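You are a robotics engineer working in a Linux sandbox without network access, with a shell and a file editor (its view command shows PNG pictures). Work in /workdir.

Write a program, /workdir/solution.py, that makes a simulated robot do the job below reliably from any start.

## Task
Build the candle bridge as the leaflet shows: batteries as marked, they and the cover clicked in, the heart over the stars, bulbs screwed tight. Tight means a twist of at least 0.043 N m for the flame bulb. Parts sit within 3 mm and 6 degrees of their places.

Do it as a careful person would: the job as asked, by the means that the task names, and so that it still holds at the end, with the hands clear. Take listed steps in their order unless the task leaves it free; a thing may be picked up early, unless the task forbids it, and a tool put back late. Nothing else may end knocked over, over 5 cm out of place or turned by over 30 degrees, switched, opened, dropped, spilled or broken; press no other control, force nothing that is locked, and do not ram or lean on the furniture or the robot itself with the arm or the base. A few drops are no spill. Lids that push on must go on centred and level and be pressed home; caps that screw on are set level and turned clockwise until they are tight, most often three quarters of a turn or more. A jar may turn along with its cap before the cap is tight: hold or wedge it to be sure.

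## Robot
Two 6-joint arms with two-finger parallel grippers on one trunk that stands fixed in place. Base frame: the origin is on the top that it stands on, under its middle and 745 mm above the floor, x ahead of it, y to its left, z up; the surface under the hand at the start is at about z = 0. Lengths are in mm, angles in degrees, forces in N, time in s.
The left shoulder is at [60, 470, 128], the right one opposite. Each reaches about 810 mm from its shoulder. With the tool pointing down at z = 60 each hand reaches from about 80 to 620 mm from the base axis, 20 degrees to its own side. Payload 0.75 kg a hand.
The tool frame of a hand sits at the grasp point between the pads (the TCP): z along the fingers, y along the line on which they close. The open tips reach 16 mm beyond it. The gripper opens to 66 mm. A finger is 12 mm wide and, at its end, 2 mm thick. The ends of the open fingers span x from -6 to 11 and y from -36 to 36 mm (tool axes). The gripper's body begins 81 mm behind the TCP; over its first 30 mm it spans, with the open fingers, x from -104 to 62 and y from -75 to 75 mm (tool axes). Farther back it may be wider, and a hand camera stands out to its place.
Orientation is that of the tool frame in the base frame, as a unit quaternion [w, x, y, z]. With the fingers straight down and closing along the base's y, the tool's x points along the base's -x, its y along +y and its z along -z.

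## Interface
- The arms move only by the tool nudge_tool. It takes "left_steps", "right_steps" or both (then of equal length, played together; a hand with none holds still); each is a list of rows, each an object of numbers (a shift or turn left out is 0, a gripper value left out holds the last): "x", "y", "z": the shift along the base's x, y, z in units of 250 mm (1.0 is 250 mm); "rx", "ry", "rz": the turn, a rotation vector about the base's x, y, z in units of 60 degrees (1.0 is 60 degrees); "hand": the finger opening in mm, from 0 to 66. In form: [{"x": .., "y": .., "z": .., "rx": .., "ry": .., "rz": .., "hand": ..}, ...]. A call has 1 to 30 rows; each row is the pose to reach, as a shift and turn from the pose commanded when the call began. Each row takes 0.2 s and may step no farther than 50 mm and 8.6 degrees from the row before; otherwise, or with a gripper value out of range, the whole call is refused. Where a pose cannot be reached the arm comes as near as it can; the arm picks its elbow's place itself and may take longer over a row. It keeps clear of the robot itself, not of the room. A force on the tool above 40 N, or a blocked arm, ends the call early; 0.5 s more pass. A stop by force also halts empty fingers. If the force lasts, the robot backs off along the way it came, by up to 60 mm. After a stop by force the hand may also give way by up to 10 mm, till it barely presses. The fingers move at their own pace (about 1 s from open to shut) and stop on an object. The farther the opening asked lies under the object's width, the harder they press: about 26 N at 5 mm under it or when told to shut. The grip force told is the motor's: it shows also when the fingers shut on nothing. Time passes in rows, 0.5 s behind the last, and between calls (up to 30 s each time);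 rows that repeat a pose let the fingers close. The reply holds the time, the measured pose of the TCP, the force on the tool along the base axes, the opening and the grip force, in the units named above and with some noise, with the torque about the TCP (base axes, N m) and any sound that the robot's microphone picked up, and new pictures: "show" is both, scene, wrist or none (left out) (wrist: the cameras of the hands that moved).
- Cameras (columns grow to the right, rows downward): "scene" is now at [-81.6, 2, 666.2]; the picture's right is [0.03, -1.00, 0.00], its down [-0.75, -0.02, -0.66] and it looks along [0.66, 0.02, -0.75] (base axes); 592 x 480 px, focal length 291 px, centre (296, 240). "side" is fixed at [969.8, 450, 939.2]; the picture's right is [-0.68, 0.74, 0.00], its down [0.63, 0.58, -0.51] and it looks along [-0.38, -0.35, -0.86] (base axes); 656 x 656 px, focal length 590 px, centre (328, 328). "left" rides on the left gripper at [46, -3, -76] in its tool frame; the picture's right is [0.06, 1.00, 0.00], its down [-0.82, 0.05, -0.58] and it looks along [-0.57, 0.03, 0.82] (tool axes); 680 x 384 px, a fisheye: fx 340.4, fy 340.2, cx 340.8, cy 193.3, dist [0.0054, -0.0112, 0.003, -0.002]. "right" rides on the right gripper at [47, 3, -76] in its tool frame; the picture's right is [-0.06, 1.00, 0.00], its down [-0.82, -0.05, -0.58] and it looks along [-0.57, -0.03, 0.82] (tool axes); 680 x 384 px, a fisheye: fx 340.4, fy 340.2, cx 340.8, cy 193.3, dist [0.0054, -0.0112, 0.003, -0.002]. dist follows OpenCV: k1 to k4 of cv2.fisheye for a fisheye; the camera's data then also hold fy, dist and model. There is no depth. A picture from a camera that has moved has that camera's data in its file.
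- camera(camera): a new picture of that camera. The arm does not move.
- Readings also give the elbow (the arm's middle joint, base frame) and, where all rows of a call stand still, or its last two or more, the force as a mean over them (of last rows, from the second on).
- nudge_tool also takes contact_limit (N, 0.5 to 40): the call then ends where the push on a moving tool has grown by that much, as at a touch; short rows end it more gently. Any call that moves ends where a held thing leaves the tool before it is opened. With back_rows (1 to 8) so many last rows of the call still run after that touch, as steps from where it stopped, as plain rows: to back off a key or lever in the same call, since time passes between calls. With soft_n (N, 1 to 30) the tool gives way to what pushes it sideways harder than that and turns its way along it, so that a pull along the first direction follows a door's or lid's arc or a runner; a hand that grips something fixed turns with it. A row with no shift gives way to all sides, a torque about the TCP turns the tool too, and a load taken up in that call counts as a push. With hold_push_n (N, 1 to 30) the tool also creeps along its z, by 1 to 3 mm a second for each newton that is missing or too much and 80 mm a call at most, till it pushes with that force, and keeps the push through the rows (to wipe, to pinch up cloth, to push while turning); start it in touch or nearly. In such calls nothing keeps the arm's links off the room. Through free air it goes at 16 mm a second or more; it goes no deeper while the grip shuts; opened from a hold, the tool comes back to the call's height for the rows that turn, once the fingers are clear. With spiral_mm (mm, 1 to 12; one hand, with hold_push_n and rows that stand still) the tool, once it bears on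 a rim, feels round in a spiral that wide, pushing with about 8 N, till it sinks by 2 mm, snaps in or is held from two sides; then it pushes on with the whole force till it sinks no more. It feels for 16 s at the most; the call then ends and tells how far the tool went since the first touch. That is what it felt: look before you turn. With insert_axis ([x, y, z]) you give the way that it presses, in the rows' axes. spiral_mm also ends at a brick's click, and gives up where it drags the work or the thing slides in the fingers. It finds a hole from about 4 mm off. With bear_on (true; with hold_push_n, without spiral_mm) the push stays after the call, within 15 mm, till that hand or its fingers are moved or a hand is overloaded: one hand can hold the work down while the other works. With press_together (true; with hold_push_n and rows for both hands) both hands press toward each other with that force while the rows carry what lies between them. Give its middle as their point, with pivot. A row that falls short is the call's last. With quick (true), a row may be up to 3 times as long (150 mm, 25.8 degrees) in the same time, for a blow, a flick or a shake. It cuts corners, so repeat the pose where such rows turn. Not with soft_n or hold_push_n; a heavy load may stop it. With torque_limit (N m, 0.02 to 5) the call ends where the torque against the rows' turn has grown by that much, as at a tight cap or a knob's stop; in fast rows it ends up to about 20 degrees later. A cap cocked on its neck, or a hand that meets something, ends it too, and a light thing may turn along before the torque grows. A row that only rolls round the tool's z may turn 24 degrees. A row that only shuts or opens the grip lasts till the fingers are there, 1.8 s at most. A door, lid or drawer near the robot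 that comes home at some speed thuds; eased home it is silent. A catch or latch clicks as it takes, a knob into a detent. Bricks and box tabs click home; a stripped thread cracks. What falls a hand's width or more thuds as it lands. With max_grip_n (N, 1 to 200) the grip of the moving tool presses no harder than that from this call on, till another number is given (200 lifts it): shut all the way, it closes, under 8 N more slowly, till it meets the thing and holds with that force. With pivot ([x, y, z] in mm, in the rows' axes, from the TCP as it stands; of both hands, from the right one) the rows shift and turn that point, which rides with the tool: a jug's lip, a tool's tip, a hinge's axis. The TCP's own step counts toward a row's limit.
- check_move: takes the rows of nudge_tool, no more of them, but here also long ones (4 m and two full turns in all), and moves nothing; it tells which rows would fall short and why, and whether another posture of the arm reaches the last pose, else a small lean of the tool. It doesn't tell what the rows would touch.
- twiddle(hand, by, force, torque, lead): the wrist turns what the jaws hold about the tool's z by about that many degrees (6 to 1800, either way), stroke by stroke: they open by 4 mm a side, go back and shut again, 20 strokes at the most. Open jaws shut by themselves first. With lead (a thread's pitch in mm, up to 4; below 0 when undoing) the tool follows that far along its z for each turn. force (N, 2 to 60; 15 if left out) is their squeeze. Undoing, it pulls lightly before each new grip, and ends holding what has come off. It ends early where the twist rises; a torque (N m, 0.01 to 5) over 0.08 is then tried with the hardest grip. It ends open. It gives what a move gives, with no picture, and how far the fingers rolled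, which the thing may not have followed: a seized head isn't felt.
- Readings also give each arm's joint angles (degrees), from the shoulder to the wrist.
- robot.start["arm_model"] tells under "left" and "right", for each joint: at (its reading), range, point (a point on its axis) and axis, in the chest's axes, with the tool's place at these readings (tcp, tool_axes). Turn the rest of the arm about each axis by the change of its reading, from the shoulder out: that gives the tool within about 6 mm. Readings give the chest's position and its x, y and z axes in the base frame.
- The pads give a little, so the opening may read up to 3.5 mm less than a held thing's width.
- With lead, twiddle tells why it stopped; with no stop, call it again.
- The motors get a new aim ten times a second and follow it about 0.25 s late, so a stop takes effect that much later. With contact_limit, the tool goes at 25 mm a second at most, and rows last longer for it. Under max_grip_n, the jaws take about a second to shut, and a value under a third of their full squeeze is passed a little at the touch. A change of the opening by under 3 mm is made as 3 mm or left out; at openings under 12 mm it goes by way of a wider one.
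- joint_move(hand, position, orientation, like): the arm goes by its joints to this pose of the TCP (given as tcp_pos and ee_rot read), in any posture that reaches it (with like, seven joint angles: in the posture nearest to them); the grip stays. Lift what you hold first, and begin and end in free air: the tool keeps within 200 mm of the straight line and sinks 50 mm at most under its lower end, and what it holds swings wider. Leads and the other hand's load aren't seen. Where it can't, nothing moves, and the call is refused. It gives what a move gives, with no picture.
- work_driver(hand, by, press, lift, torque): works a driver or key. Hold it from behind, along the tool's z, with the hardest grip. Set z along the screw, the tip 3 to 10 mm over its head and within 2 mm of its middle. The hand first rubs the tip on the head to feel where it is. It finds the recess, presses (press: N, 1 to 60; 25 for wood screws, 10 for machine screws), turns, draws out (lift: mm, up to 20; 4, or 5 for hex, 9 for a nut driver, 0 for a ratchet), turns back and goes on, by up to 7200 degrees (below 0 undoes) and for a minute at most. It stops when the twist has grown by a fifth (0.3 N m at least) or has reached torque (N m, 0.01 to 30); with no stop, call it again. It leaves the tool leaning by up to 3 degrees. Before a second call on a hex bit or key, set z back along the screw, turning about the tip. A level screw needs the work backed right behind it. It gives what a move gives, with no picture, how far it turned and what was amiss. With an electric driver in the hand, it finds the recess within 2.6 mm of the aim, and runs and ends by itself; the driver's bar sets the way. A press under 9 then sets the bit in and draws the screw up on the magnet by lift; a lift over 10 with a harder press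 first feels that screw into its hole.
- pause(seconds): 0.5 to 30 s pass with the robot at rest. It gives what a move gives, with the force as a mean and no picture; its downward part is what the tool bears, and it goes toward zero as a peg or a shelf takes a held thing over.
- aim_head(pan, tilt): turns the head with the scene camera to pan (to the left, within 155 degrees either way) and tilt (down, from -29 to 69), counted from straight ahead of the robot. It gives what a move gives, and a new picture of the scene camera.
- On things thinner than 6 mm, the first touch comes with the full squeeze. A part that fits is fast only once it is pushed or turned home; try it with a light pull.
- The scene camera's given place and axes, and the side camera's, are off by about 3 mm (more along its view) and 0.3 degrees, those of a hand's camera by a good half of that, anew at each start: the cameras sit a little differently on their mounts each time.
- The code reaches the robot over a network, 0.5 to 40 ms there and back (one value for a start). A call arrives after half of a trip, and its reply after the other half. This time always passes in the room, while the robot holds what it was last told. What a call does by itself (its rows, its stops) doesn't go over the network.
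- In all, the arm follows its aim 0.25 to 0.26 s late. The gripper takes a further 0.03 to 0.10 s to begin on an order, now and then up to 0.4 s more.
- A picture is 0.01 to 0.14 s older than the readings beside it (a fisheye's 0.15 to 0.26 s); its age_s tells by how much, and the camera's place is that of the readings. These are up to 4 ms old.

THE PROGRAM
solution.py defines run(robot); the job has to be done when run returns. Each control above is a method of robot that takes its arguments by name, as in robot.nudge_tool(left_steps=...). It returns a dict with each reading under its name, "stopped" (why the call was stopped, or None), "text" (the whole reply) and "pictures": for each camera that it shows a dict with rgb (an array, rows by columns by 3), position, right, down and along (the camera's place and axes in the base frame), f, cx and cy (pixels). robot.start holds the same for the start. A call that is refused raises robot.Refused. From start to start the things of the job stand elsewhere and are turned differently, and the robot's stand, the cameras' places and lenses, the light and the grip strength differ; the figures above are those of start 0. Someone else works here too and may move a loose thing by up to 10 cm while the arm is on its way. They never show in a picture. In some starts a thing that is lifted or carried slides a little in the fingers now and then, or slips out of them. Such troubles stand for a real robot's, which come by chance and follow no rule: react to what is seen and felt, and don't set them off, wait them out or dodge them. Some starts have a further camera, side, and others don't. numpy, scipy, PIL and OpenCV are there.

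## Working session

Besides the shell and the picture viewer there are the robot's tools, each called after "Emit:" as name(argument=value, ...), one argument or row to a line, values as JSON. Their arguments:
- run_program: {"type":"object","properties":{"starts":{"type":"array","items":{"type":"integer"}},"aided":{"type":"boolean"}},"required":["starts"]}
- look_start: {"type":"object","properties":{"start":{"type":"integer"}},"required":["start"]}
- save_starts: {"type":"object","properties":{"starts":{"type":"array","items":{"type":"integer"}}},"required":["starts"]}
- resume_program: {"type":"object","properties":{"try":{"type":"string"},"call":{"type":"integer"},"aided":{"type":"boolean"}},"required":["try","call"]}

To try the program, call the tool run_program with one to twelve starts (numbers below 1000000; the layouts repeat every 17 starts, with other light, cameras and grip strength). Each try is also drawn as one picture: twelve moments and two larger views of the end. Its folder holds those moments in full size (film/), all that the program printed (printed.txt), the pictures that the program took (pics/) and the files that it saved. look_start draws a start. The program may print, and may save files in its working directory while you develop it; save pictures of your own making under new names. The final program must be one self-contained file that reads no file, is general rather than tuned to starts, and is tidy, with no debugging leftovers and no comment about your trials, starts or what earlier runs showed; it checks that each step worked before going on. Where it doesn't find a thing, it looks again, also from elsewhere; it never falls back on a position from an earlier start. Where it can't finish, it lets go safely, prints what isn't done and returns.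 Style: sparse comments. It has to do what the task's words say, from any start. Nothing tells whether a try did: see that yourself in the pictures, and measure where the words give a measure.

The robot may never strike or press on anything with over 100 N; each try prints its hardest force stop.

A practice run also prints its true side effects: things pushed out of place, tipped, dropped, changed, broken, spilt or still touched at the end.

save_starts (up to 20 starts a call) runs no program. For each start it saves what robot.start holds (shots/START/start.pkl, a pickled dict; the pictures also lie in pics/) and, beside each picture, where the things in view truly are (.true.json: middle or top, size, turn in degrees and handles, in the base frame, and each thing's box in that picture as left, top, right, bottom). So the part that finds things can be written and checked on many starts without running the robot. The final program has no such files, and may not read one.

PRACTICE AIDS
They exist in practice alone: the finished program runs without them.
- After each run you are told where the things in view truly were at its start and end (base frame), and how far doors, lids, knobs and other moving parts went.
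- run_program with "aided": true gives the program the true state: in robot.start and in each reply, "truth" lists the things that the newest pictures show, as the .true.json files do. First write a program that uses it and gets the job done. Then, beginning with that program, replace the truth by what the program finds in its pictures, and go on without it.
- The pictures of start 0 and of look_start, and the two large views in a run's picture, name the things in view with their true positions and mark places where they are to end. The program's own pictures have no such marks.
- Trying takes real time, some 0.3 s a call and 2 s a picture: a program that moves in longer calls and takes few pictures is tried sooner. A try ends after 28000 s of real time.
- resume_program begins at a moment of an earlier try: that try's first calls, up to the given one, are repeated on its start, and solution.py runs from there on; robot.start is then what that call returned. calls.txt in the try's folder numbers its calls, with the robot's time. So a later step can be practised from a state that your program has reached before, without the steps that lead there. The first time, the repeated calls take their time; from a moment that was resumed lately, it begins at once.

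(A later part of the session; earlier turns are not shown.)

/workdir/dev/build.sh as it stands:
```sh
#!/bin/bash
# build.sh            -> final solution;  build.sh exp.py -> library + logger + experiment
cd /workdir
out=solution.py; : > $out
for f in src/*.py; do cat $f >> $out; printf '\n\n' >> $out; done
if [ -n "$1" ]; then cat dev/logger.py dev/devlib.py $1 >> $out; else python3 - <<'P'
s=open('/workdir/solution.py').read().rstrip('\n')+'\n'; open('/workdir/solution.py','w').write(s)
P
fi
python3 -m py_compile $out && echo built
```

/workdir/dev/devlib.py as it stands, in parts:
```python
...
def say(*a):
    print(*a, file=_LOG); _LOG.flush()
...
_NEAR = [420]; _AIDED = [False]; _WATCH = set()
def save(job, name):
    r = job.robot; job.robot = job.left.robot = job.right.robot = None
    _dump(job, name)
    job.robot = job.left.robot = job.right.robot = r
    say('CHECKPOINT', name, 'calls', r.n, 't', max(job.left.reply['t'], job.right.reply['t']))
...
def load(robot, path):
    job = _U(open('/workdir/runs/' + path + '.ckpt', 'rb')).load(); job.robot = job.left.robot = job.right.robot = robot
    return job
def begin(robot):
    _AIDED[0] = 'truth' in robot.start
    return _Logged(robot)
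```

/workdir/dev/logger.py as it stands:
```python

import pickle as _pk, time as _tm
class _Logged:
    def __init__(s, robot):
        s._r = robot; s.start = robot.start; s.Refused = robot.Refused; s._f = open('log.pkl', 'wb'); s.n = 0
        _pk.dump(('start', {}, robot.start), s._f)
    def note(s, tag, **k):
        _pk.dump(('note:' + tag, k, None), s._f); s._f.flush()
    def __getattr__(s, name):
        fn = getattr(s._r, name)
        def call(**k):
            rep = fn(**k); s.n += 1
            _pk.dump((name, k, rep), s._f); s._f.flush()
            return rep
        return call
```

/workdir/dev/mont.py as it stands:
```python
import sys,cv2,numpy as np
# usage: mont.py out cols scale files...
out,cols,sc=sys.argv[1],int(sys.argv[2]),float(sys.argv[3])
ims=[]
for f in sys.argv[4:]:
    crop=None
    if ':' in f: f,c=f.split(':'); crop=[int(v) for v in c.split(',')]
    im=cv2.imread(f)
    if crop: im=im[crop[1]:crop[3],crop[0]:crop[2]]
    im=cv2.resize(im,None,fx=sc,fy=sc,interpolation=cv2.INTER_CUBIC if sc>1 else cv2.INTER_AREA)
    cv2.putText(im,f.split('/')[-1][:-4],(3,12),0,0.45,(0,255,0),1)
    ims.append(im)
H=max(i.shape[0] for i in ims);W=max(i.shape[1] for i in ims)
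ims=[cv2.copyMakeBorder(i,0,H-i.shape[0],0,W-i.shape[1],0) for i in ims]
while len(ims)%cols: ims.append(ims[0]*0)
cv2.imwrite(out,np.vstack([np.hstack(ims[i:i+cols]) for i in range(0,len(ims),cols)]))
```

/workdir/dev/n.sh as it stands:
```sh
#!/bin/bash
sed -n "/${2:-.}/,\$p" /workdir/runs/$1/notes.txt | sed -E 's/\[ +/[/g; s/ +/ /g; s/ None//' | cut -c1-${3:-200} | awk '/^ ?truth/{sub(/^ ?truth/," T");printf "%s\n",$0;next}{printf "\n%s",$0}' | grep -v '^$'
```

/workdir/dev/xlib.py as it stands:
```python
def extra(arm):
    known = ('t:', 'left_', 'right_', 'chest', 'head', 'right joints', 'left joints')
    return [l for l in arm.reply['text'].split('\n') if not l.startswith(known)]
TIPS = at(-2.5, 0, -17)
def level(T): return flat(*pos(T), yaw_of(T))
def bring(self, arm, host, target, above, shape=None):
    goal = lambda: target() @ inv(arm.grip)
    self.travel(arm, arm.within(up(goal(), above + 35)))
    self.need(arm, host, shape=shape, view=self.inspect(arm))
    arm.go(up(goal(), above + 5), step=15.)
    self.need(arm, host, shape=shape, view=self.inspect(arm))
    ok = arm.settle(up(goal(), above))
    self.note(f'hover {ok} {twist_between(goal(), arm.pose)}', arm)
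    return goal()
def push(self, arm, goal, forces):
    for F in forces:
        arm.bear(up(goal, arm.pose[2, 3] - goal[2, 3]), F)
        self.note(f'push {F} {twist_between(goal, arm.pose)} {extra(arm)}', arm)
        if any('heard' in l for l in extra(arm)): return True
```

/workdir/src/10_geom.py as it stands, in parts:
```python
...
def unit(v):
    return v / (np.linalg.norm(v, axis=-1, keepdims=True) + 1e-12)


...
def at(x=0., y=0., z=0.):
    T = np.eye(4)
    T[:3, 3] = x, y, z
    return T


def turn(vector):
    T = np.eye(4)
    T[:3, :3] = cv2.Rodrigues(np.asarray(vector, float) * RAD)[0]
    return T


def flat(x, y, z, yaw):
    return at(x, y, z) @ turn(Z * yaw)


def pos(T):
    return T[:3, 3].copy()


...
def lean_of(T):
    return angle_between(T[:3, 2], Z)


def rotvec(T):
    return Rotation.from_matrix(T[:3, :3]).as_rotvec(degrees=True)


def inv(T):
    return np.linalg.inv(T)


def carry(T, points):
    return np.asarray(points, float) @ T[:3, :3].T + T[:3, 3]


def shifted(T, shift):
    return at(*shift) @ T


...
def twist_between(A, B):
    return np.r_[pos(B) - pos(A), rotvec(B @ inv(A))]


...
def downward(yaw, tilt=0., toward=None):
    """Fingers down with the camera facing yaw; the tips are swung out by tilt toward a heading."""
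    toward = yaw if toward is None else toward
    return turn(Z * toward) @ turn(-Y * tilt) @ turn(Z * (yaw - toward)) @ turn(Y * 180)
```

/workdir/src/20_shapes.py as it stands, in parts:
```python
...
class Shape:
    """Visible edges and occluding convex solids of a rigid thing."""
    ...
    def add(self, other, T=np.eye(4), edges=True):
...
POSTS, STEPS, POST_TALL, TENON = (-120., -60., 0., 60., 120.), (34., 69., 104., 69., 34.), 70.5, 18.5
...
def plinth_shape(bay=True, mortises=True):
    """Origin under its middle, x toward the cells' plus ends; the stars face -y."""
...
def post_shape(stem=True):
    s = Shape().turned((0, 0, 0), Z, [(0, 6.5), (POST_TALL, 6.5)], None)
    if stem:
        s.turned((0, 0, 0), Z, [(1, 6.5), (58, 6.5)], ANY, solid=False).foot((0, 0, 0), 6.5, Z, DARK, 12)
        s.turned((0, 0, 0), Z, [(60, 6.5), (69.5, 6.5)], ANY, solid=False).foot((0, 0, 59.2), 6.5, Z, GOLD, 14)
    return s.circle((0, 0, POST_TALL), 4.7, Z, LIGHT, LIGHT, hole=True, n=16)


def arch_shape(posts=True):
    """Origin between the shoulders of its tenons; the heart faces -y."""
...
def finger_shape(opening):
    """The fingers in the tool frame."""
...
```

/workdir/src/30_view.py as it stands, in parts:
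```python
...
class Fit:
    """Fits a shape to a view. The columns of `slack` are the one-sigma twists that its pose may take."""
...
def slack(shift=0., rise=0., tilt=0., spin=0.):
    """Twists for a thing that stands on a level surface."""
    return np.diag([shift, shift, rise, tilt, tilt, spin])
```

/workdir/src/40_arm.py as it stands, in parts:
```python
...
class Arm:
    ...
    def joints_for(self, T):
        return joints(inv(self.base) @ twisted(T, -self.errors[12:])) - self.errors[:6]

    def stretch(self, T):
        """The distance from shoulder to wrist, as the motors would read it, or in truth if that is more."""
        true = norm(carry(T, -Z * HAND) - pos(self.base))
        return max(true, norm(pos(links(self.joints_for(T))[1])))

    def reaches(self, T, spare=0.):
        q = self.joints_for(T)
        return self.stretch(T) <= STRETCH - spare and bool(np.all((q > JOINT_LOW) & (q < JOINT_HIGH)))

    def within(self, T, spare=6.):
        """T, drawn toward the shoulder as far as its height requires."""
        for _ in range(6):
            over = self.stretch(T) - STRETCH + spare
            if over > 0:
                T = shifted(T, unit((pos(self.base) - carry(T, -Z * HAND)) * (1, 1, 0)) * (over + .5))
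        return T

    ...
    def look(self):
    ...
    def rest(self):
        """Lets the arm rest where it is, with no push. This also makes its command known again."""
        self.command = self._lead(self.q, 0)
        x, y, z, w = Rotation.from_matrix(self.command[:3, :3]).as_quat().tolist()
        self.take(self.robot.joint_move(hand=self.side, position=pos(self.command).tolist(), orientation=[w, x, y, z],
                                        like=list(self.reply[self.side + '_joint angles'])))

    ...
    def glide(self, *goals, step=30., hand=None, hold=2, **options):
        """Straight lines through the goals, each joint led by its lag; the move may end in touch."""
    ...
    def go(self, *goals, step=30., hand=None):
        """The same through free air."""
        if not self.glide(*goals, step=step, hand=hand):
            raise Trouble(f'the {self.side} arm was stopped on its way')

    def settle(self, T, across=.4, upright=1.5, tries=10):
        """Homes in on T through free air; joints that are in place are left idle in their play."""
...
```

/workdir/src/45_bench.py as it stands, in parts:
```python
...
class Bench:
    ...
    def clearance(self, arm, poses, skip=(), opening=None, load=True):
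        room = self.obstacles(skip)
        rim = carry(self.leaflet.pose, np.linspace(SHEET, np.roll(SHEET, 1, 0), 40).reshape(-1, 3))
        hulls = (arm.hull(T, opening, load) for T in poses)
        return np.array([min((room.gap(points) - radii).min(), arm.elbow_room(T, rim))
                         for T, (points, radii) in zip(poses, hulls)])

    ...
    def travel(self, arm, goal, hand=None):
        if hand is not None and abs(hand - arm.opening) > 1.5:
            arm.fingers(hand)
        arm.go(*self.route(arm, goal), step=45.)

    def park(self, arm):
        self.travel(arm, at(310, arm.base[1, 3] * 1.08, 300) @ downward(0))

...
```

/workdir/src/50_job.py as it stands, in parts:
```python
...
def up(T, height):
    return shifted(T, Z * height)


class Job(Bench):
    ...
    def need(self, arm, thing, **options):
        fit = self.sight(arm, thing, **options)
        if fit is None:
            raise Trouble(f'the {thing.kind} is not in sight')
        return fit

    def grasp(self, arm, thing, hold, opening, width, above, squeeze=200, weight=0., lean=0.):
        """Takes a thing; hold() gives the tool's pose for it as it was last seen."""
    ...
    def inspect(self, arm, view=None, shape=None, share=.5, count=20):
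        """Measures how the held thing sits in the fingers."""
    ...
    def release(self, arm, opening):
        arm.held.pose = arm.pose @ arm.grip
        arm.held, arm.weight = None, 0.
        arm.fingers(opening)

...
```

```bash
cd /workdir; python3 dev/mont.py tmp/a.png 2 .55 runs/017_start10/fit006.jpg runs/017_start10/fit007.jpg runs/017_start10/fit008.jpg runs/017_start10/fit010.jpg runs/017_start10/fit013.jpg runs/017_start10/fit014.jpg
```

```text
(no output)
```

View /workdir/tmp/a.png

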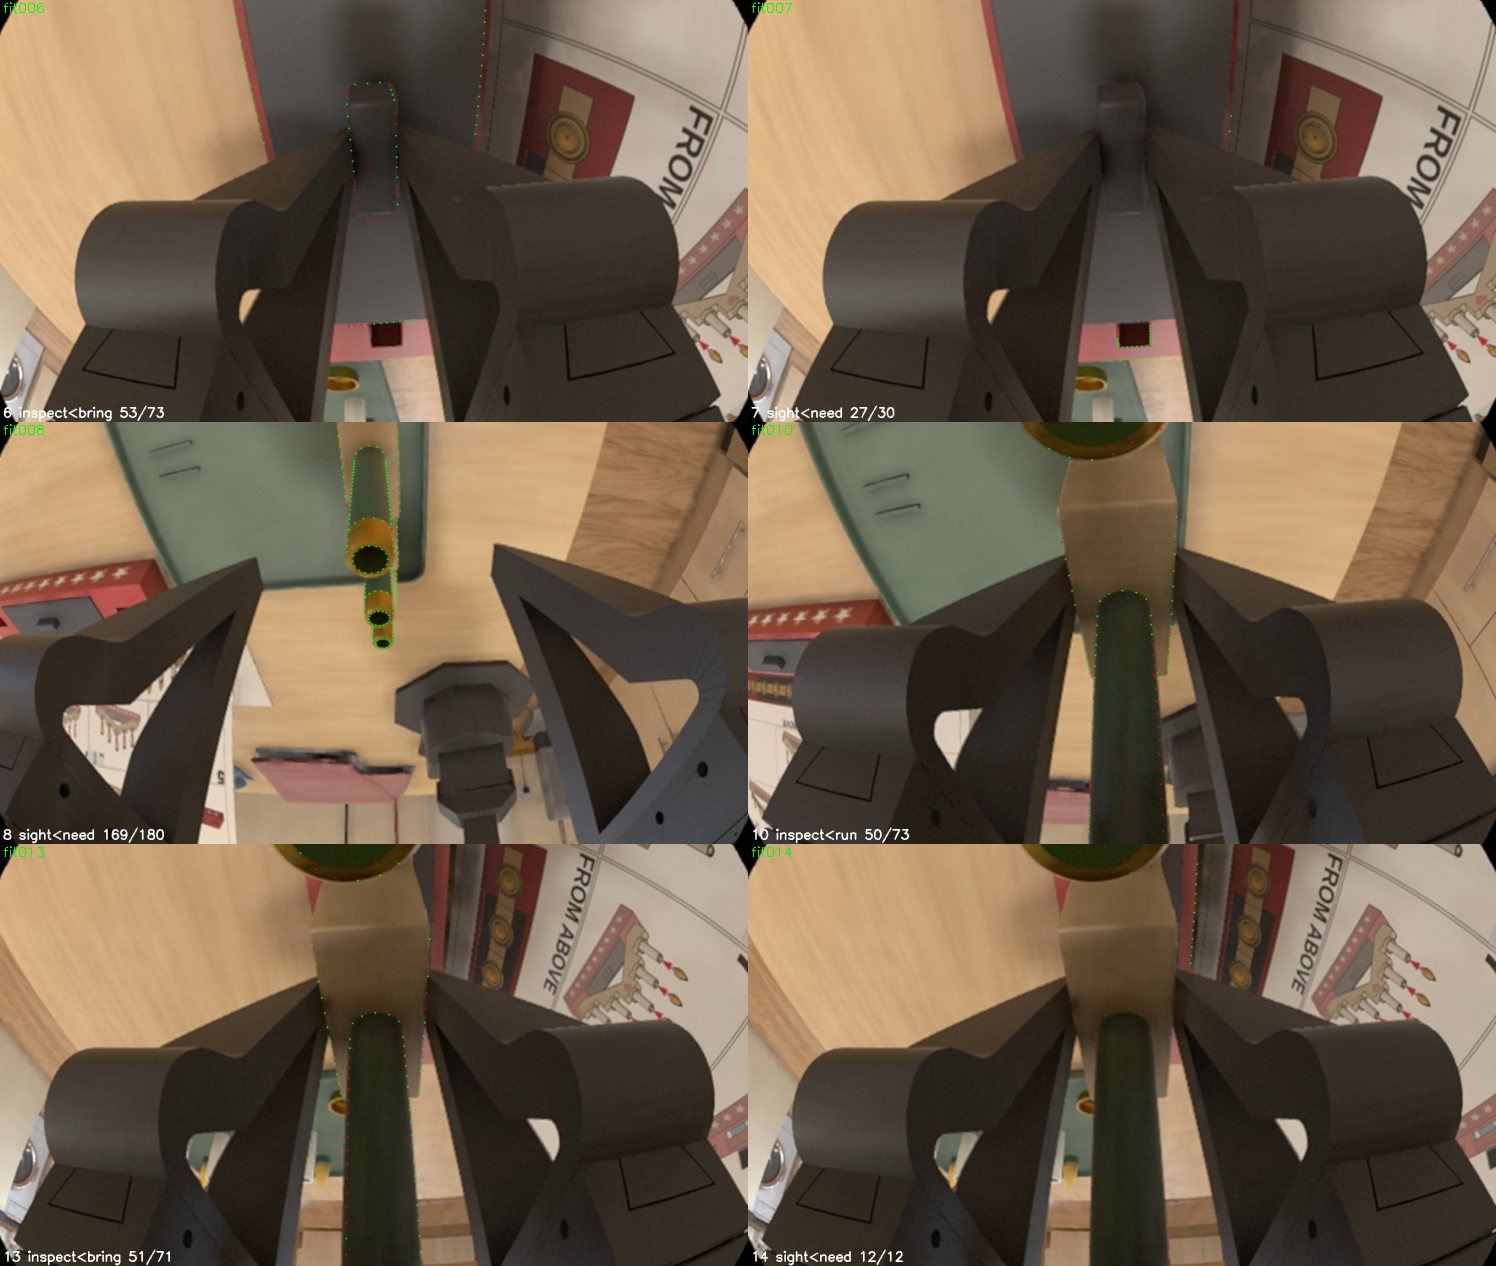

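```bash
cd /workdir
cat >> dev/xlib.py <<'E'
def vantage(arm, point, head, distance, down):
    T = downward(head, 90 - down - 18)
    ray = downward(head, 90 - down)[:3, 2]
    return shifted(T, point - distance * ray - pos(T @ arm.mount))
def watch(self, eye, arm, host, host_shape, shape):
    view = eye.look()
    part = arm.pose @ arm.grip
    view.blocker.add(finger_shape(arm.opening), inv(view.pose) @ arm.pose)
    plain = view.blocker
    view.blocker = Shape().add(plain).add(arm.held.shape, inv(view.pose) @ part, edges=False)
    before = host.pose
    self.need(eye, host, view=view, shape=host_shape)
    view.blocker = Shape().add(plain)
    fit = Fit(view, shape, host.pose @ inv(before) @ part, np.diag([2.5, 2.5, 2.5, 1.5, 1.5, 1.5]), camera=False)
    rel = inv(host.pose) @ fit.pose
    say('rel', pos(rel), rotvec(rel), 'sd', np.sqrt(np.diag(fit.slack @ np.linalg.inv(fit.information + np.eye(6)) @ fit.slack.T)).round(2).tolist())
    host.pose = before
    arm.grip = inv(arm.pose) @ before @ rel
    return rel
E
cat dev/xlib.py > dev/x8.py; cat >> dev/x8.py <<'E'
def run(robot):
    j = load(begin(robot), '017_start10/archup'); _AIDED[0] = True
    arm, plinth, eye = j.right, j.plinth, j.left
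    _WATCH.update(['candle plinth', 'stepped arch']); _NEAR[0] = 900
    j.cover.pose = plinth.pose @ at(z=42)
    goal = lambda: plinth.pose @ at(z=42) @ inv(arm.grip)
    j.travel(arm, up(goal(), 30)); j.note('over', arm)
    for head, dist, down in ((-120, 300, 28), (-135, 270, 30), (-110, 320, 35)):
        T = vantage(eye, carry(plinth.pose, (30, 0, 60)), head, dist, down)
        say('vantage', pos(T), eye.stretch(T), eye.joints_for(T), j.clearance(eye, [T]))
        j.travel(eye, T)
        watch(j, eye, arm, plinth, plinth_shape(bay=False), arch_shape())
    save(j, 'watch')
E
dev/build.sh dev/x8.py; sed -n 275p runs/017_start10/calls.txt
```

```text
built
275 333.4 s camera
```

Emit:
resume_program(
  try="017_start10",
  call=275,
  aided=true,
)

```text
start 10: the program ran to its end; ended at 354 s after 9 calls; force stops 0; side effects: bridge arch is still touched; picture: runs/018_start10/film.png
truly, at the start (base frame, mm): candle plinth middle [423.0, 65.0, 21.0], turned 83.0 degrees; stepped arch middle [474.0, -346.0, 101.0], turned -178.0 degrees; drip ring middle [614.0, 331.0, 10.0], turned 94.0 degrees; candle sleeve middle [609.0, 406.0, 37.0], turned 94.0 degrees; drip ring middle [551.0, 326.0, 10.0], turned 94.0 degrees; candle sleeve middle [545.0, 401.0, 37.0], turned 94.0 degrees; drip ring middle [487.0, 321.0, 10.0], turned 94.0 degrees; candle sleeve middle [481.0, 396.0, 37.0], turned 94.0 degrees; drip ring middle [423.0, 317.0, 10.0], turned 94.0 degrees; candle sleeve middle [417.0, 391.0, 37.0], turned 94.0 degrees; drip ring middle [359.0, 312.0, 10.0], turned 94.0 degrees; candle sleeve middle [354.0, 387.0, 37.0], turned 94.0 degrees; blue battery middle [585.0, -182.0, 17.0], turned 92.0 degrees; blue battery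 middle [515.0, -184.0, 17.0], turned 92.0 degrees; blue battery middle [445.0, -187.0, 17.0], turned 92.0 degrees; battery cover middle [471.0, -269.0, 15.0], turned -178.0 degrees
truly, at the end (base frame, mm): candle plinth middle [310.0, 44.0, 21.0], turned 89.0 degrees; stepped arch middle [310.0, 42.0, 149.0], turned 89.0 degrees; drip ring middle [614.0, 331.0, 10.0], turned 94.0 degrees; candle sleeve middle [609.0, 406.0, 37.0], turned 94.0 degrees; drip ring middle [551.0, 326.0, 10.0], turned 94.0 degrees; candle sleeve middle [545.0, 401.0, 37.0], turned 94.0 degrees; drip ring middle [487.0, 321.0, 10.0], turned 94.0 degrees; candle sleeve middle [481.0, 396.0, 37.0], turned 94.0 degrees; drip ring middle [423.0, 317.0, 10.0], turned 94.0 degrees; candle sleeve middle [417.0, 391.0, 37.0], turned 94.0 degrees; drip ring middle [359.0, 312.0, 10.0], turned 94.0 degrees; candle sleeve middle [354.0, 387.0, 37.0], turned 94.0 degrees; blue battery middle [309.0, -17.0, 21.0], turned 89.0 degrees; blue battery middle [310.0, 44.0, 21.0], turned 90.0 degrees; blue battery middle [311.0, 105.0, 21.0], turned 89.0 degrees; battery cover middle [310.0, 44.0, 48.0], turned 90.0 degrees
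```

```bash
cd /workdir; dev/n.sh 018_start10 . 230; python3 dev/mont.py tmp/a.png 2 .6 runs/018_start10/fit00{1,2,3,4}.jpg
```

```text
over right at [309.7 42.3 172. ] F [13.2 24. 3.1] tq [-0.24, 0.24, 0.0] open 23.8 31.0 T plinth[310 44 21] y89 t0; arch[311 42 146] y89 t1;
vantage [402.9 227.2 176.1] 471.876148962237 [-16.9 16.2 88.9 -42.9 87.7 110.6] [109.2]
 fit 1 sight<need 129/175 sc 0.39 moved [-0.4 0.4 -0. -0. 0. -0.1] cam [1.9 -0.6 2.6 -0.1 0. -0.1]
 fit 2 watch<run 365/400 sc 0.48 moved [2. 1.1 3.4 1.4 -1. -0.5] cam [0. 0. 0. -0. -0. -0.]
rel [-0. -2.2 70.7] [-1. -0.9 -0.5] sd [0.26, 0.42, 0.17, 0.07, 0.12, 0.07]
vantage [417.7 176.6 167.3] 528.564279477877 [-24.1 28.7 70.4 -39.2 96.4 112.4] [104.1]
 fit 3 sight<need 125/178 sc 0.60 moved [-0.2 0.7 -0. -0. 0. -0.1] cam [-0.1 -0.2 0.8 -0.1 -0.2 -0. ]
 fit 4 watch<run 278/324 sc 0.50 moved [0.7 -0.5 0.9 -0. -0.5 0.1] cam [0. 0. 0. -0. 0. -0.]
rel [-0.5 -3. 71.6] [-1.5 -0.9 -0.4] sd [0.39, 0.37, 0.18, 0.09, 0.19, 0.1]
vantage [375.5 241.9 208.4] 445.03510396327016 [-18.2 3.7 97.3 -37.6 82. 98.6] [125.4]
 fit 5 sight<need 88/146 sc 0.44 moved [0.7 -0. 0. 0. -0. -0.1] cam [-0.4 0.1 -0.4 -0. 0.1 0. ]
 fit 6 watch<run 357/404 sc 0.50 moved [-1.7 1.5 0.5 0.1 0.6 0. ] cam [0. 0. 0. -0. 0. -0.]
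rel [1. -1.3 72.1] [-0.9 -0.9 -0.4] sd [0.19, 0.51, 0.2, 0.08, 0.1, 0.06]
CHECKPOINT watch calls 9 t 354.0
```

View /workdir/tmp/a.png

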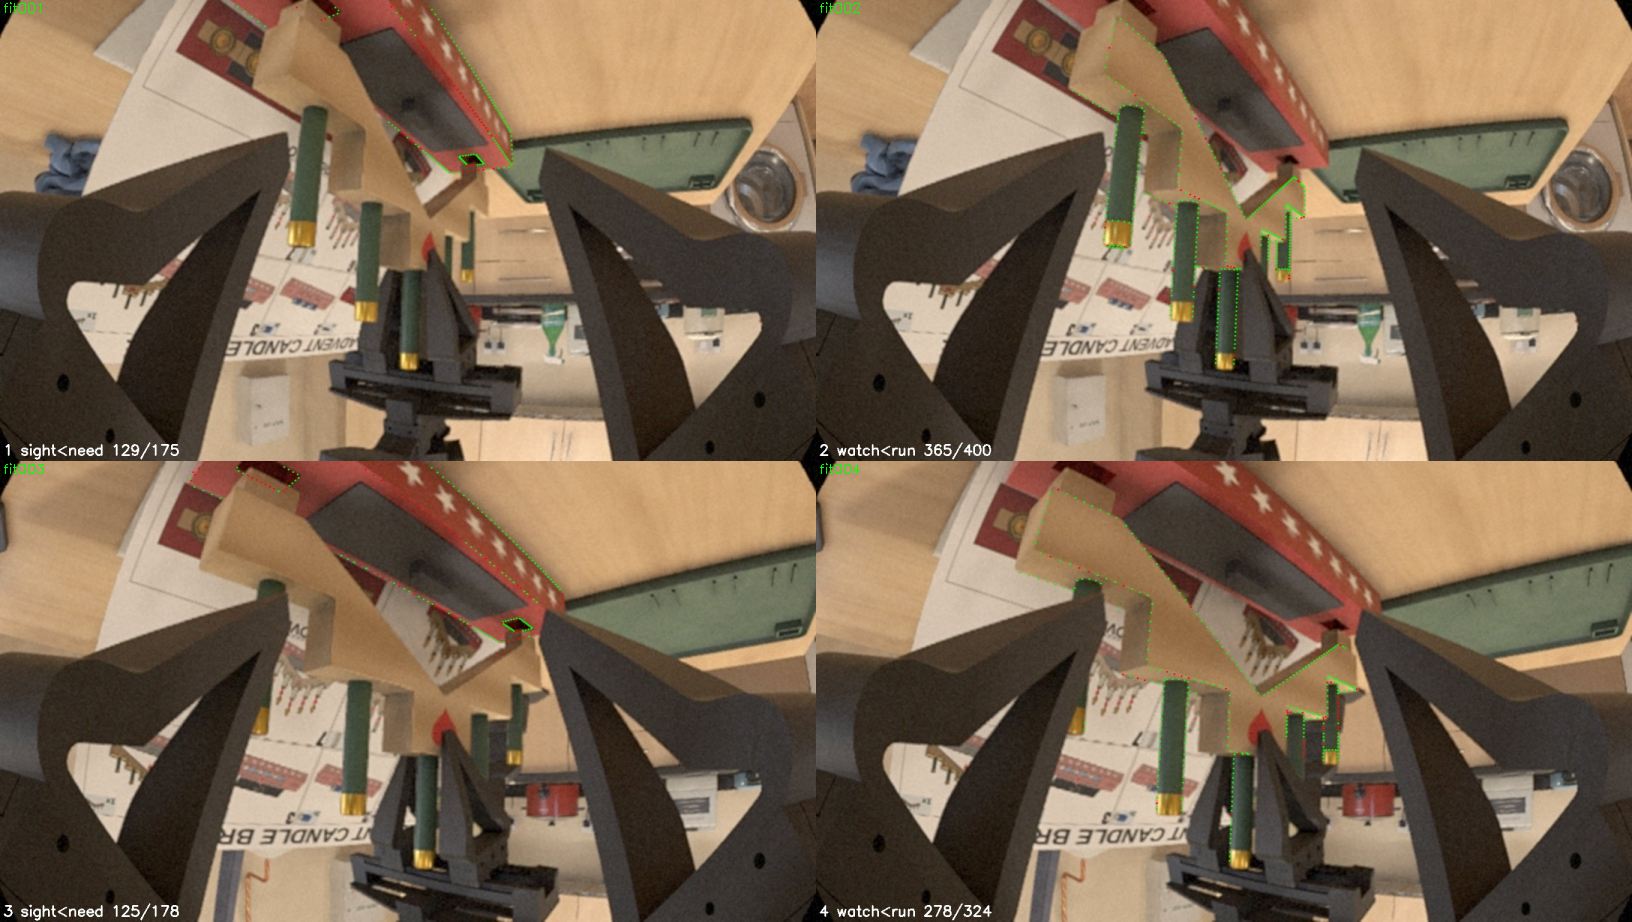

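```bash
cd /workdir; cat dev/xlib.py > dev/x9.py; cat >> dev/x9.py <<'E'
def run(robot):
    j = load(begin(robot), '018_start10/watch'); _AIDED[0] = True
    arm, plinth, eye = j.right, j.plinth, j.left
    _WATCH.update(['candle plinth', 'stepped arch']); _NEAR[0] = 900
    goal = lambda dx=0, dy=0, r=0: plinth.pose @ flat(dx, dy, 42, r) @ inv(arm.grip)
    T = vantage(eye, carry(plinth.pose, (70, 0, 40)), -132, 250, 42)
    say('vantage', pos(T), eye.stretch(T), eye.joints_for(T), j.clearance(eye, [T]))
    j.travel(eye, T)
    for k in range(2):
        arm.settle(up(goal(), 24))
        watch(j, eye, arm, plinth, plinth_shape(bay=False), arch_shape())
    for dx, dy, r in ((0, 0, 0), (0, 1.5, 0), (0, -1.5, 0), (1.5, 0, 0), (-1.5, 0, 0), (0, 3, 0), (0, -3, 0), (3, 0, 0), (-3, 0, 0), (0, 0, .8), (0, 0, -.8)):
        arm.go(up(goal(dx, dy, r), 24), step=6.); arm.settle(up(goal(dx, dy, r), 24))
        arm.glide(up(goal(dx, dy, r), 11), step=3.)
        j.note(f'try {dx} {dy} {r}: {twist_between(goal(), arm.pose)} {extra(arm)}', arm)
        g = arm.grip; watch(j, eye, arm, plinth, plinth_shape(bay=False), arch_shape()); arm.grip = g
    arm.go(up(goal(), 24), step=6.); watch(j, eye, arm, plinth, plinth_shape(bay=False), arch_shape()); arm.settle(up(goal(), 24))
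    arm.glide(up(goal(), 0), step=3.); j.note('low', arm); push(j, arm, goal(), (2, 4, 8, 12, 16)); watch(j, eye, arm, plinth, plinth_shape(bay=False), arch_shape())
    arm.rest(); j.release(arm, 44); arm.go(arm.within(up(arm.pose, 100)), step=15.); j.park(arm); j.note('done'); save(j, 'arch')
E
dev/build.sh dev/x9.py
```

```text
built
```

Emit:
resume_program(
  try="018_start10",
  call=284,
  aided=true,
)

```text
start 10: the program ran to its end; ended at 503 s after 127 calls; force stops 0; side effects: none; picture: runs/019_start10/film.png
truly, at the start (base frame, mm): candle plinth middle [423.0, 65.0, 21.0], turned 83.0 degrees; stepped arch middle [474.0, -346.0, 101.0], turned -178.0 degrees; drip ring middle [614.0, 331.0, 10.0], turned 94.0 degrees; candle sleeve middle [609.0, 406.0, 37.0], turned 94.0 degrees; drip ring middle [551.0, 326.0, 10.0], turned 94.0 degrees; candle sleeve middle [545.0, 401.0, 37.0], turned 94.0 degrees; drip ring middle [487.0, 321.0, 10.0], turned 94.0 degrees; candle sleeve middle [481.0, 396.0, 37.0], turned 94.0 degrees; drip ring middle [423.0, 317.0, 10.0], turned 94.0 degrees; candle sleeve middle [417.0, 391.0, 37.0], turned 94.0 degrees; drip ring middle [359.0, 312.0, 10.0], turned 94.0 degrees; candle sleeve middle [354.0, 387.0, 37.0], turned 94.0 degrees; blue battery middle [585.0, -182.0, 17.0], turned 92.0 degrees; blue battery middle [515.0, -184.0, 17.0], turned 92.0 degrees; blue battery middle [445.0, -187.0, 17.0], turned 92.0 degrees; battery cover middle [471.0, -269.0, 15.0], turned -178.0 degrees
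truly, at the end (base frame, mm): candle plinth middle [308.0, 42.0, 21.0], turned 90.0 degrees; stepped arch middle [308.0, 41.0, 121.0], turned 90.0 degrees; drip ring middle [614.0, 331.0, 10.0], turned 94.0 degrees; candle sleeve middle [609.0, 406.0, 37.0], turned 94.0 degrees; drip ring middle [551.0, 326.0, 10.0], turned 94.0 degrees; candle sleeve middle [545.0, 401.0, 37.0], turned 94.0 degrees; drip ring middle [487.0, 321.0, 10.0], turned 94.0 degrees; candle sleeve middle [481.0, 396.0, 37.0], turned 94.0 degrees; drip ring middle [423.0, 317.0, 10.0], turned 94.0 degrees; candle sleeve middle [417.0, 391.0, 37.0], turned 94.0 degrees; drip ring middle [359.0, 312.0, 10.0], turned 94.0 degrees; candle sleeve middle [354.0, 387.0, 37.0], turned 94.0 degrees; battery cover middle [308.0, 42.0, 48.0], turned 90.0 degrees; flame bulb middle [603.0, 481.0, 29.0], turned 94.0 degrees; flame bulb middle [539.0, 476.0, 29.0], turned 94.0 degrees; flame bulb middle [476.0, 471.0, 29.0], turned 94.0 degrees
```

```bash
cd /workdir; dev/n.sh 019_start10 . 230 | grep -v " fit "; python3 dev/mont.py tmp/a.png 1 1 runs/019_start10/fit003.jpg runs/019_start10/fit004.jpg
```

```text
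vantage [385.7 192.1 162.2] 488.4301677417562 [-27.8 17.6 84.2 -29.2 86.3 108.8] [97.5]
rel [-1.1 -1.3 62. ] [-0.3 0.2 0.2] sd [0.18, 0.24, 0.14, 0.06, 0.12, 0.06]
rel [0.2 -0.9 65.2] [-0.2 0. -0.3] sd [0.18, 0.24, 0.13, 0.06, 0.12, 0.06]
try 0 0 0: [0.4 0. 9.3 0. -0.3 0. ] [] right at [309.3 43.6 153.9] F [13.3 24.5 2.9] tq [-0.2, 0.1, -0.02] open 23.8 30.5 T plinth[310 44 21] y89 t0; arch[310 44 128] y89 t0;
rel [0.7 -0.9 51.3] [-0.3 -0.2 0. ] sd [0.18, 0.25, 0.14, 0.06, 0.12, 0.06]
try 0 1.5 0: [-2.3 -0.2 20.1 0.8 -0.3 -0.2] [] right at [306.6 43.4 164.7] F [-1.2 -2.5 -2.8] tq [0.25, -0.01, -0.12] open 23.8 30.8 T plinth[310 44 21] y89 t0; arch[307 44 139] y89 t0;
rel [0. 1.7 62.4] [-0.4 -0.1 -0.1] sd [0.18, 0.23, 0.13, 0.06, 0.12, 0.06]
try 0 -1.5 0: [1.3 0.3 7.5 -0.2 0. -0.2] [] right at [310.2 44. 152.1] F [13. 24.6 2.1] tq [-0.16, 0.15, 0.0] open 23.8 30.9 T plinth[310 44 21] y89 t0; arch[311 44 126] y89 t0;
rel [0.7 -1.5 50. ] [-0.3 0. -0. ] sd [0.18, 0.25, 0.15, 0.06, 0.12, 0.06]
try 1.5 0 0: [1.1 1. 9.4 -0.3 0. -0.2] [] right at [310. 44.7 154. ] F [11.8 21.3 2.1] tq [-0.34, 0.0, -0.04] open 23.8 30.9 T plinth[310 44 21] y89 t0; arch[310 44 128] y89 t0;
rel [1. -1.4 52.3] [-0.3 0.1 -0. ] sd [0.18, 0.24, 0.14, 0.06, 0.12, 0.06]
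try -1.5 0 0: [0.3 -1.9 7.2 -0.4 -0.1 -0.1] [] right at [309.2 41.7 151.7] F [13.4 23.8 1.8] tq [-0.24, 0.21, 0.08] open 23.8 31.0 T plinth[310 44 21] y89 t0; arch[310 42 126] y89 t1;
rel [0.4 -1.4 50. ] [-0.8 -1.1 -0.1] sd [0.18, 0.26, 0.16, 0.06, 0.12, 0.06]
try 0 3 0: [-2.1 -1. 18.2 0.2 -0.5 0.2] [] right at [306.8 42.6 162.8] F [9.9 17.6 8.2] tq [-0.24, 0.17, 0.12] open 23.8 31.1 T plinth[310 44 21] y89 t0; arch[307 43 137] y90 t1;
rel [1.4 0.3 61.2] [-1.1 -0.9 0.6] sd [0.19, 0.24, 0.14, 0.06, 0.13, 0.06]
try 0 -3 0: [1.6 1.5 18.1 0.7 -0.4 0.3] [] right at [310.5 45.1 162.7] F [9.7 18. 5.2] tq [-0.31, 0.16, 0.0] open 23.8 30.8 T plinth[310 44 21] y89 t0; arch[311 45 137] y90 t1;
rel [1. -3.3 61.5] [-1. 0.8 0.7] sd [0.19, 0.24, 0.14, 0.06, 0.12, 0.06]
try 3 0 0: [1.1 3. 8.7 -0.3 0.2 -0.2] [] right at [310. 46.7 153.3] F [12.2 22.7 2.3] tq [-0.33, 0.04, 0.02] open 23.8 30.6 T plinth[310 44 21] y89 t0; arch[310 46 127] y89 t2;
rel [1.5 -1.9 52. ] [-0.4 1.4 0.1] sd [0.17, 0.23, 0.14, 0.06, 0.11, 0.06]
try -3 0 0: [-0.3 -2.8 7.1 -0.3 -0.1 0. ] [] right at [308.5 40.9 151.6] F [11.5 21.2 2.1] tq [-0.27, 0.27, 0.04] open 23.8 31.1 T plinth[308 42 21] y90 t0; arch[309 41 126] y90 t1;
rel [1.3 -2.2 50.4] [-0.8 -0.9 0.1] sd [0.19, 0.27, 0.16, 0.06, 0.12, 0.06]
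try 0 0 0.8: [-1. -0.6 18.8 0.6 -0.4 0.6] [] right at [307.9 43.1 163.3] F [9.7 16.5 8.6] tq [-0.41, 0.33, 0.03] open 23.8 31.3 T plinth[308 42 21] y90 t0; arch[309 43 137] y90 t0;
rel [2.5 -1.6 62. ] [-0.8 -0.1 0.6] sd [0.18, 0.24, 0.14, 0.06, 0.12, 0.06]
try 0 0 -0.8: [-0.6 -0.6 18.7 0.5 -0.2 -0.7] [] right at [308.3 43. 163.3] F [9.5 16.6 8.2] tq [-0.51, 0.23, 0.14] open 23.8 31.1 T plinth[308 42 21] y90 t0; arch[309 43 137] y89 t0;
rel [2.3 -1.6 62.1] [-0.5 -0. -0.4] sd [0.18, 0.23, 0.13, 0.06, 0.11, 0.06]
rel [0.9 -1.1 67.3] [-0.4 0.5 0.1] sd [0.19, 0.23, 0.13, 0.06, 0.12, 0.06]
low right at [308.3 41.5 146.5] F [11.4 20.2 4.5] tq [-0.48, 0.03, 0.04] open 23.8 30.7 T plinth[308 42 21] y90 t0; arch[309 42 121] y89 t0;
push 2 [0.3 0. 3.1 0.2 -0.4 0. ] [] right at [308.2 41.5 146.6] F [9.8 18.1 4.2] tq [-0.46, 0.02, 0.07] open 23.8 30.8 T plinth[308 42 21] y90 t0; arch[309 42 121] y89 t0;
push 4 [0. -0.5 3.2 0. -0.3 0.1] [] right at [307.9 41. 146.6] F [8.4 15.3 3.3] tq [-0.46, -0.02, 0.05] open 23.8 31.0 T plinth[308 42 21] y90 t0; arch[309 41 121] y90 t0;
push 8 [-0.1 -0.4 3.4 0.1 -0.4 0.1] [] right at [307.8 41. 146.8] F [0.1 1.5 -1.6] tq [0.37, -0.49, -0.06] open 23.8 30.9 T plinth[308 42 21] y90 t0; arch[308 41 121] y90 t0;
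push 12 [-0.1 -0.5 3.4 0.1 -0.4 0.1] [] right at [307.8 40.9 146.8] F [7. 12.7 9.4] tq [-0.29, -0.04, 0.0] open 23.8 30.9 T plinth[308 42 21] y90 t0; arch[308 41 121] y90 t0;
push 16 [-0.4 -0.6 3.3 0.1 -0.4 0.1] [] right at [307.5 40.9 146.8] F [6.6 12.7 12.4] tq [0.01, -0.21, 0.0] open 23.8 30.7 T plinth[308 42 21] y90 t0; arch[308 41 121] y90 t0;
rel [0.9 -1.5 45.5] [-0.6 -0. 0.1] sd [0.18, 0.26, 0.14, 0.06, 0.12, 0.06]
done T plinth[308 42 21] y90 t0; arch[308 41 121] y90 t0;
CHECKPOINT arch calls 127 t 502.8
```

View /workdir/tmp/a.png

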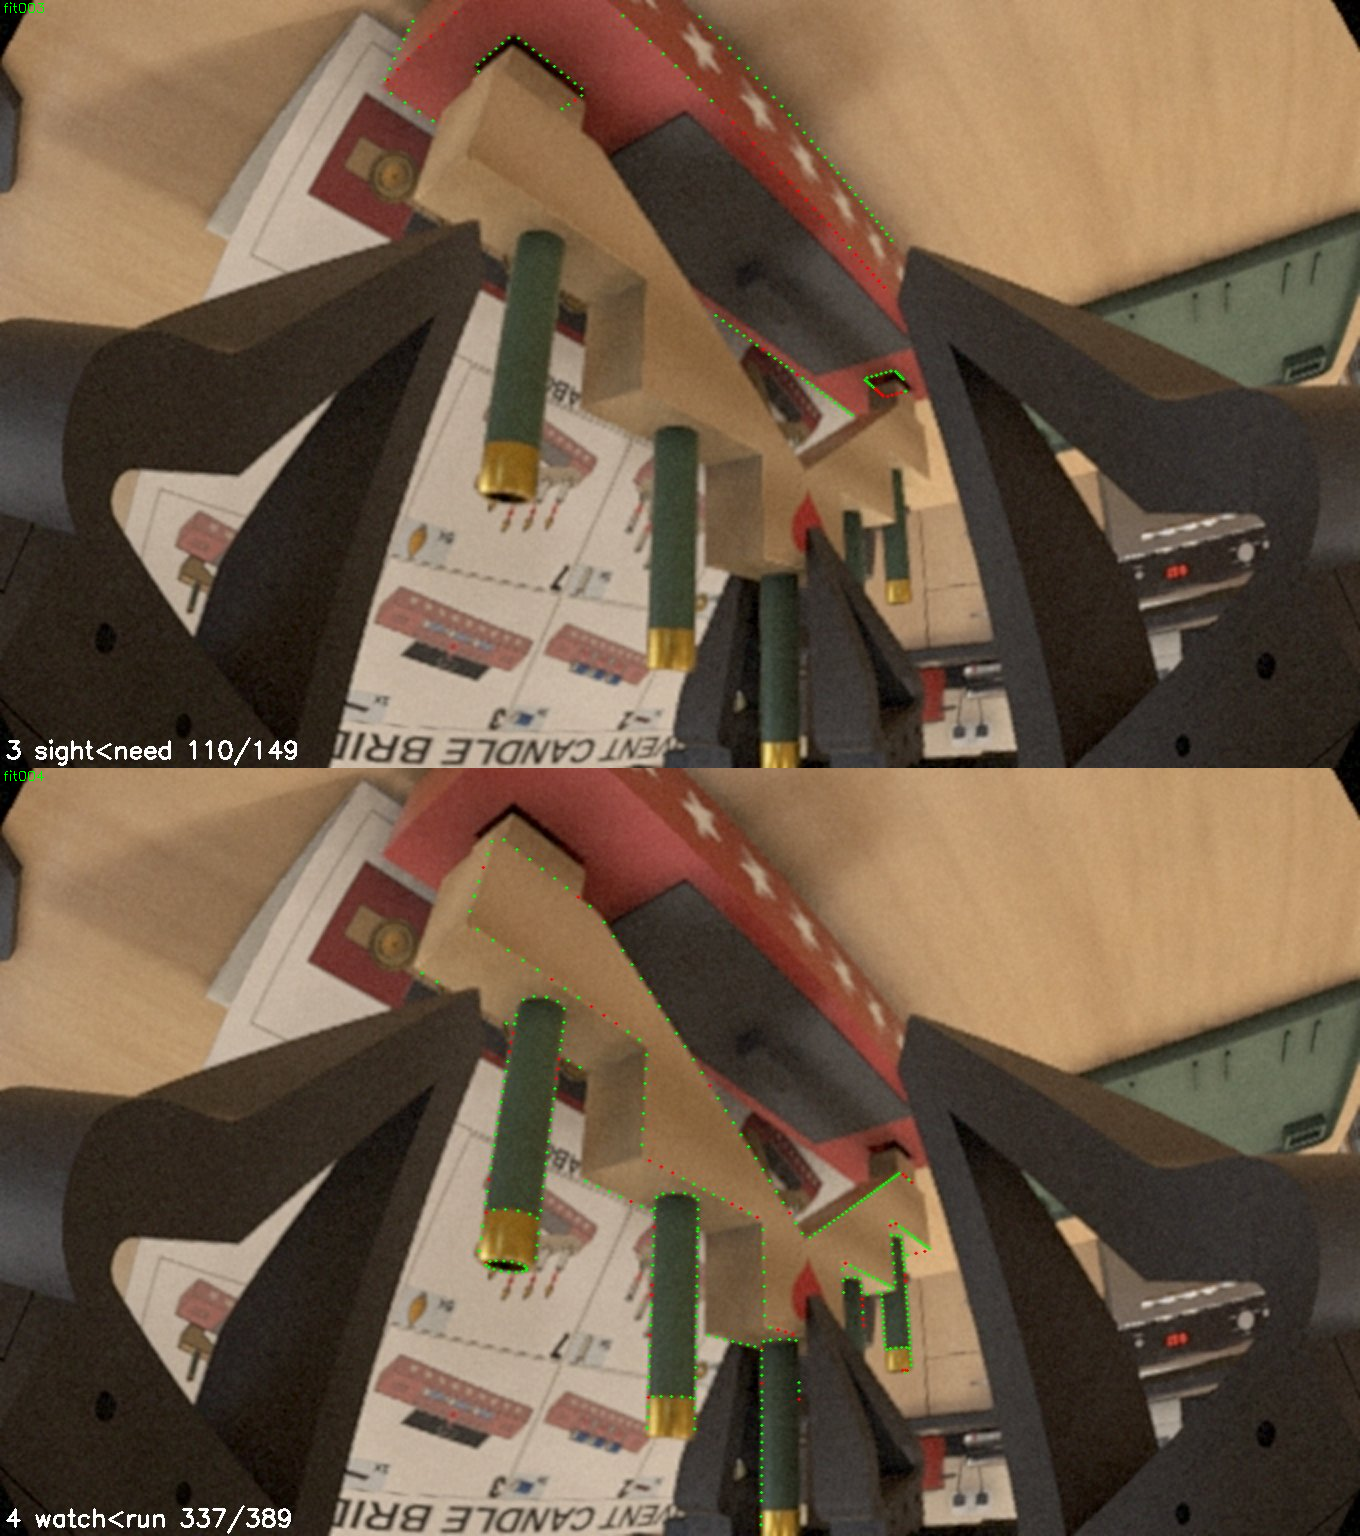

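```bash
cd /workdir
cat >> dev/xlib.py <<'E'
def onto(self, arm, i, head, tilt, bottom=0.):
    """hover with the held thing over post i; returns function of the thing's base height over the post top"""
    top = lambda: self.arch.pose @ at(POSTS[i], 0, STEPS[i] + POST_TALL)
    def goal(T, h):
        part = downward(head, tilt) @ arm.grip
        axis = np.cross(part[:3, 2], Z)
        part = turn(unit(axis) * lean_of(part)) @ part
        part[:3, 3] = pos(T) + Z * h
        return part @ inv(arm.grip)
    fwd = turn(Z * head)[:3, 0]
    self.travel(arm, shifted(goal(top(), 55), fwd * 20))
    self.need(arm, self.arch, view=self.inspect(arm))
    arm.go(shifted(goal(top(), 20), fwd * 22), step=15.)
    view = self.inspect(arm)
    self.need(arm, self.arch, view=view)
    fit = Fit(view, post_shape(), top() @ at(z=-POST_TALL), slack(1., .3, .3, 0), camera=False)
    T = fit.pose @ at(z=POST_TALL)
    arm.go(goal(T, 7), step=10.)
    ok = arm.settle(goal(T, 6))
    self.note(f'hover {ok} {twist_between(goal(T, 6), arm.pose)} top {pos(T)}', arm)
    arm.look()
    return lambda h: goal(T, h)
E
cat dev/xlib.py > dev/x10.py; cat >> dev/x10.py <<'E'
def run(robot):
    j = load(begin(robot), '019_start10/arch'); _AIDED[0] = True
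    arm, plinth = j.left, j.plinth
    _WATCH.update(['drip ring', 'candle sleeve', 'flame bulb', 'stepped arch']); _NEAR[0] = 335
    j.arch.pose = plinth.pose @ at(z=42.5); j.arch.doubt = 3
    for head, dist, down, x in ((-150, 250, 45, 40), (-100, 260, 50, 60), (-70, 230, 60, 40), (-45, 200, 65, 60), (-20, 200, 65, 100)):
        T = vantage(arm, carry(plinth.pose, (x, 0, 110)), head, dist, down)
        if arm.reaches(T):
            j.travel(arm, T); j.need(arm, j.arch)
    ring = j.rings[0]
    hold = lambda T, z, h: at(*pos(T)) @ at(z=z) @ downward(h) @ TIPS
    j.grasp(arm, ring, lambda: hold(ring.pose, 1.5, 0), 50, 36, 30, squeeze=15)
    arm.go(up(arm.pose, 30), step=15.); j.inspect(arm)
    g = onto(j, arm, 4, -30, 0)
    arm.glide(g(-10), step=3.); j.note(f'in {twist_between(g(0), arm.pose)}', arm); arm.look()
    arm.glide(g(-35), step=8.); j.note(f'in {twist_between(g(0), arm.pose)}', arm)
    j.release(arm, 46); j.note(f'released {extra(arm)}', arm); arm.go(g(30)); arm.look(); ring.pose = j.arch.pose @ at(120, 0, 34)
    sleeve = j.sleeves[0]
    j.grasp(arm, sleeve, lambda: hold(sleeve.pose, 45, 0), 40, 21.8, 35, squeeze=15)
    arm.go(up(arm.pose, 30), step=15.); j.inspect(arm)
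    g = onto(j, arm, 4, -30, 0)
    for h in (-8, -30, -55, -68):
        arm.glide(g(h), step=4.); j.note(f'in {twist_between(g(0), arm.pose)}', arm)
    j.release(arm, 40); j.note(f'released {extra(arm)}', arm); arm.go(g(0)); arm.look(); sleeve.pose = j.arch.pose @ at(120, 0, 37)
    bulb = j.bulbs[0]
    j.grasp(arm, bulb, lambda: at(*pos(bulb.pose)) @ at(z=22) @ downward(0) @ at(0, 0, -10), 36, 19.4, 40, squeeze=10)
    arm.go(up(arm.pose, 30), step=15.); j.inspect(arm, count=10)
    save(j, 'bulbup')
    g = onto(j, arm, 4, -30, 0)
    save(j, 'bulbover')
    for h in (0, -3, -6, -9):
        arm.glide(g(h), step=2.); j.note(f'in {h} {twist_between(g(0), arm.pose)} {extra(arm)}', arm); arm.look()
E
dev/build.sh dev/x10.py
```

```text
built
```

Emit:
resume_program(
  try="019_start10",
  call=411,
  aided=true,
)

```text
start 10: the program ran to its end; ended at 639 s after 113 calls; force stops 0; side effects: bridge bulb5 is still touched; picture: runs/020_start10/film.png
truly, at the start (base frame, mm): candle plinth middle [423.0, 65.0, 21.0], turned 83.0 degrees; stepped arch middle [474.0, -346.0, 101.0], turned -178.0 degrees; drip ring middle [614.0, 331.0, 10.0], turned 94.0 degrees; candle sleeve middle [609.0, 406.0, 37.0], turned 94.0 degrees; drip ring middle [551.0, 326.0, 10.0], turned 94.0 degrees; candle sleeve middle [545.0, 401.0, 37.0], turned 94.0 degrees; drip ring middle [487.0, 321.0, 10.0], turned 94.0 degrees; candle sleeve middle [481.0, 396.0, 37.0], turned 94.0 degrees; drip ring middle [423.0, 317.0, 10.0], turned 94.0 degrees; candle sleeve middle [417.0, 391.0, 37.0], turned 94.0 degrees; drip ring middle [359.0, 312.0, 10.0], turned 94.0 degrees; candle sleeve middle [354.0, 387.0, 37.0], turned 94.0 degrees; blue battery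 middle [585.0, -182.0, 17.0], turned 92.0 degrees; blue battery middle [515.0, -184.0, 17.0], turned 92.0 degrees; blue battery middle [445.0, -187.0, 17.0], turned 92.0 degrees; battery cover middle [471.0, -269.0, 15.0], turned -178.0 degrees
truly, at the end (base frame, mm): candle plinth middle [308.0, 42.0, 21.0], turned 90.0 degrees; stepped arch middle [308.0, 42.0, 121.0], turned 90.0 degrees; drip ring middle [614.0, 331.0, 10.0], turned 94.0 degrees; candle sleeve middle [609.0, 406.0, 37.0], turned 94.0 degrees; drip ring middle [550.0, 326.0, 10.0], turned 94.0 degrees; candle sleeve middle [545.0, 401.0, 37.0], turned 94.0 degrees; drip ring middle [487.0, 322.0, 10.0], turned 94.0 degrees; candle sleeve middle [481.0, 396.0, 37.0], turned 94.0 degrees; drip ring middle [423.0, 317.0, 10.0], turned 94.0 degrees; candle sleeve middle [417.0, 392.0, 37.0], turned 94.0 degrees; drip ring middle [309.0, 162.0, 83.0], turned 65.0 degrees; candle sleeve middle [310.0, 163.0, 113.0], turned 63.0 degrees; battery cover middle [308.0, 42.0, 48.0], turned 90.0 degrees; flame bulb middle [603.0, 481.0, 29.0], turned 94.0 degrees; flame bulb middle [539.0, 476.0, 29.0], turned 94.0 degrees; flame bulb middle [475.0, 471.0, 29.0], turned 94.0 degrees
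```

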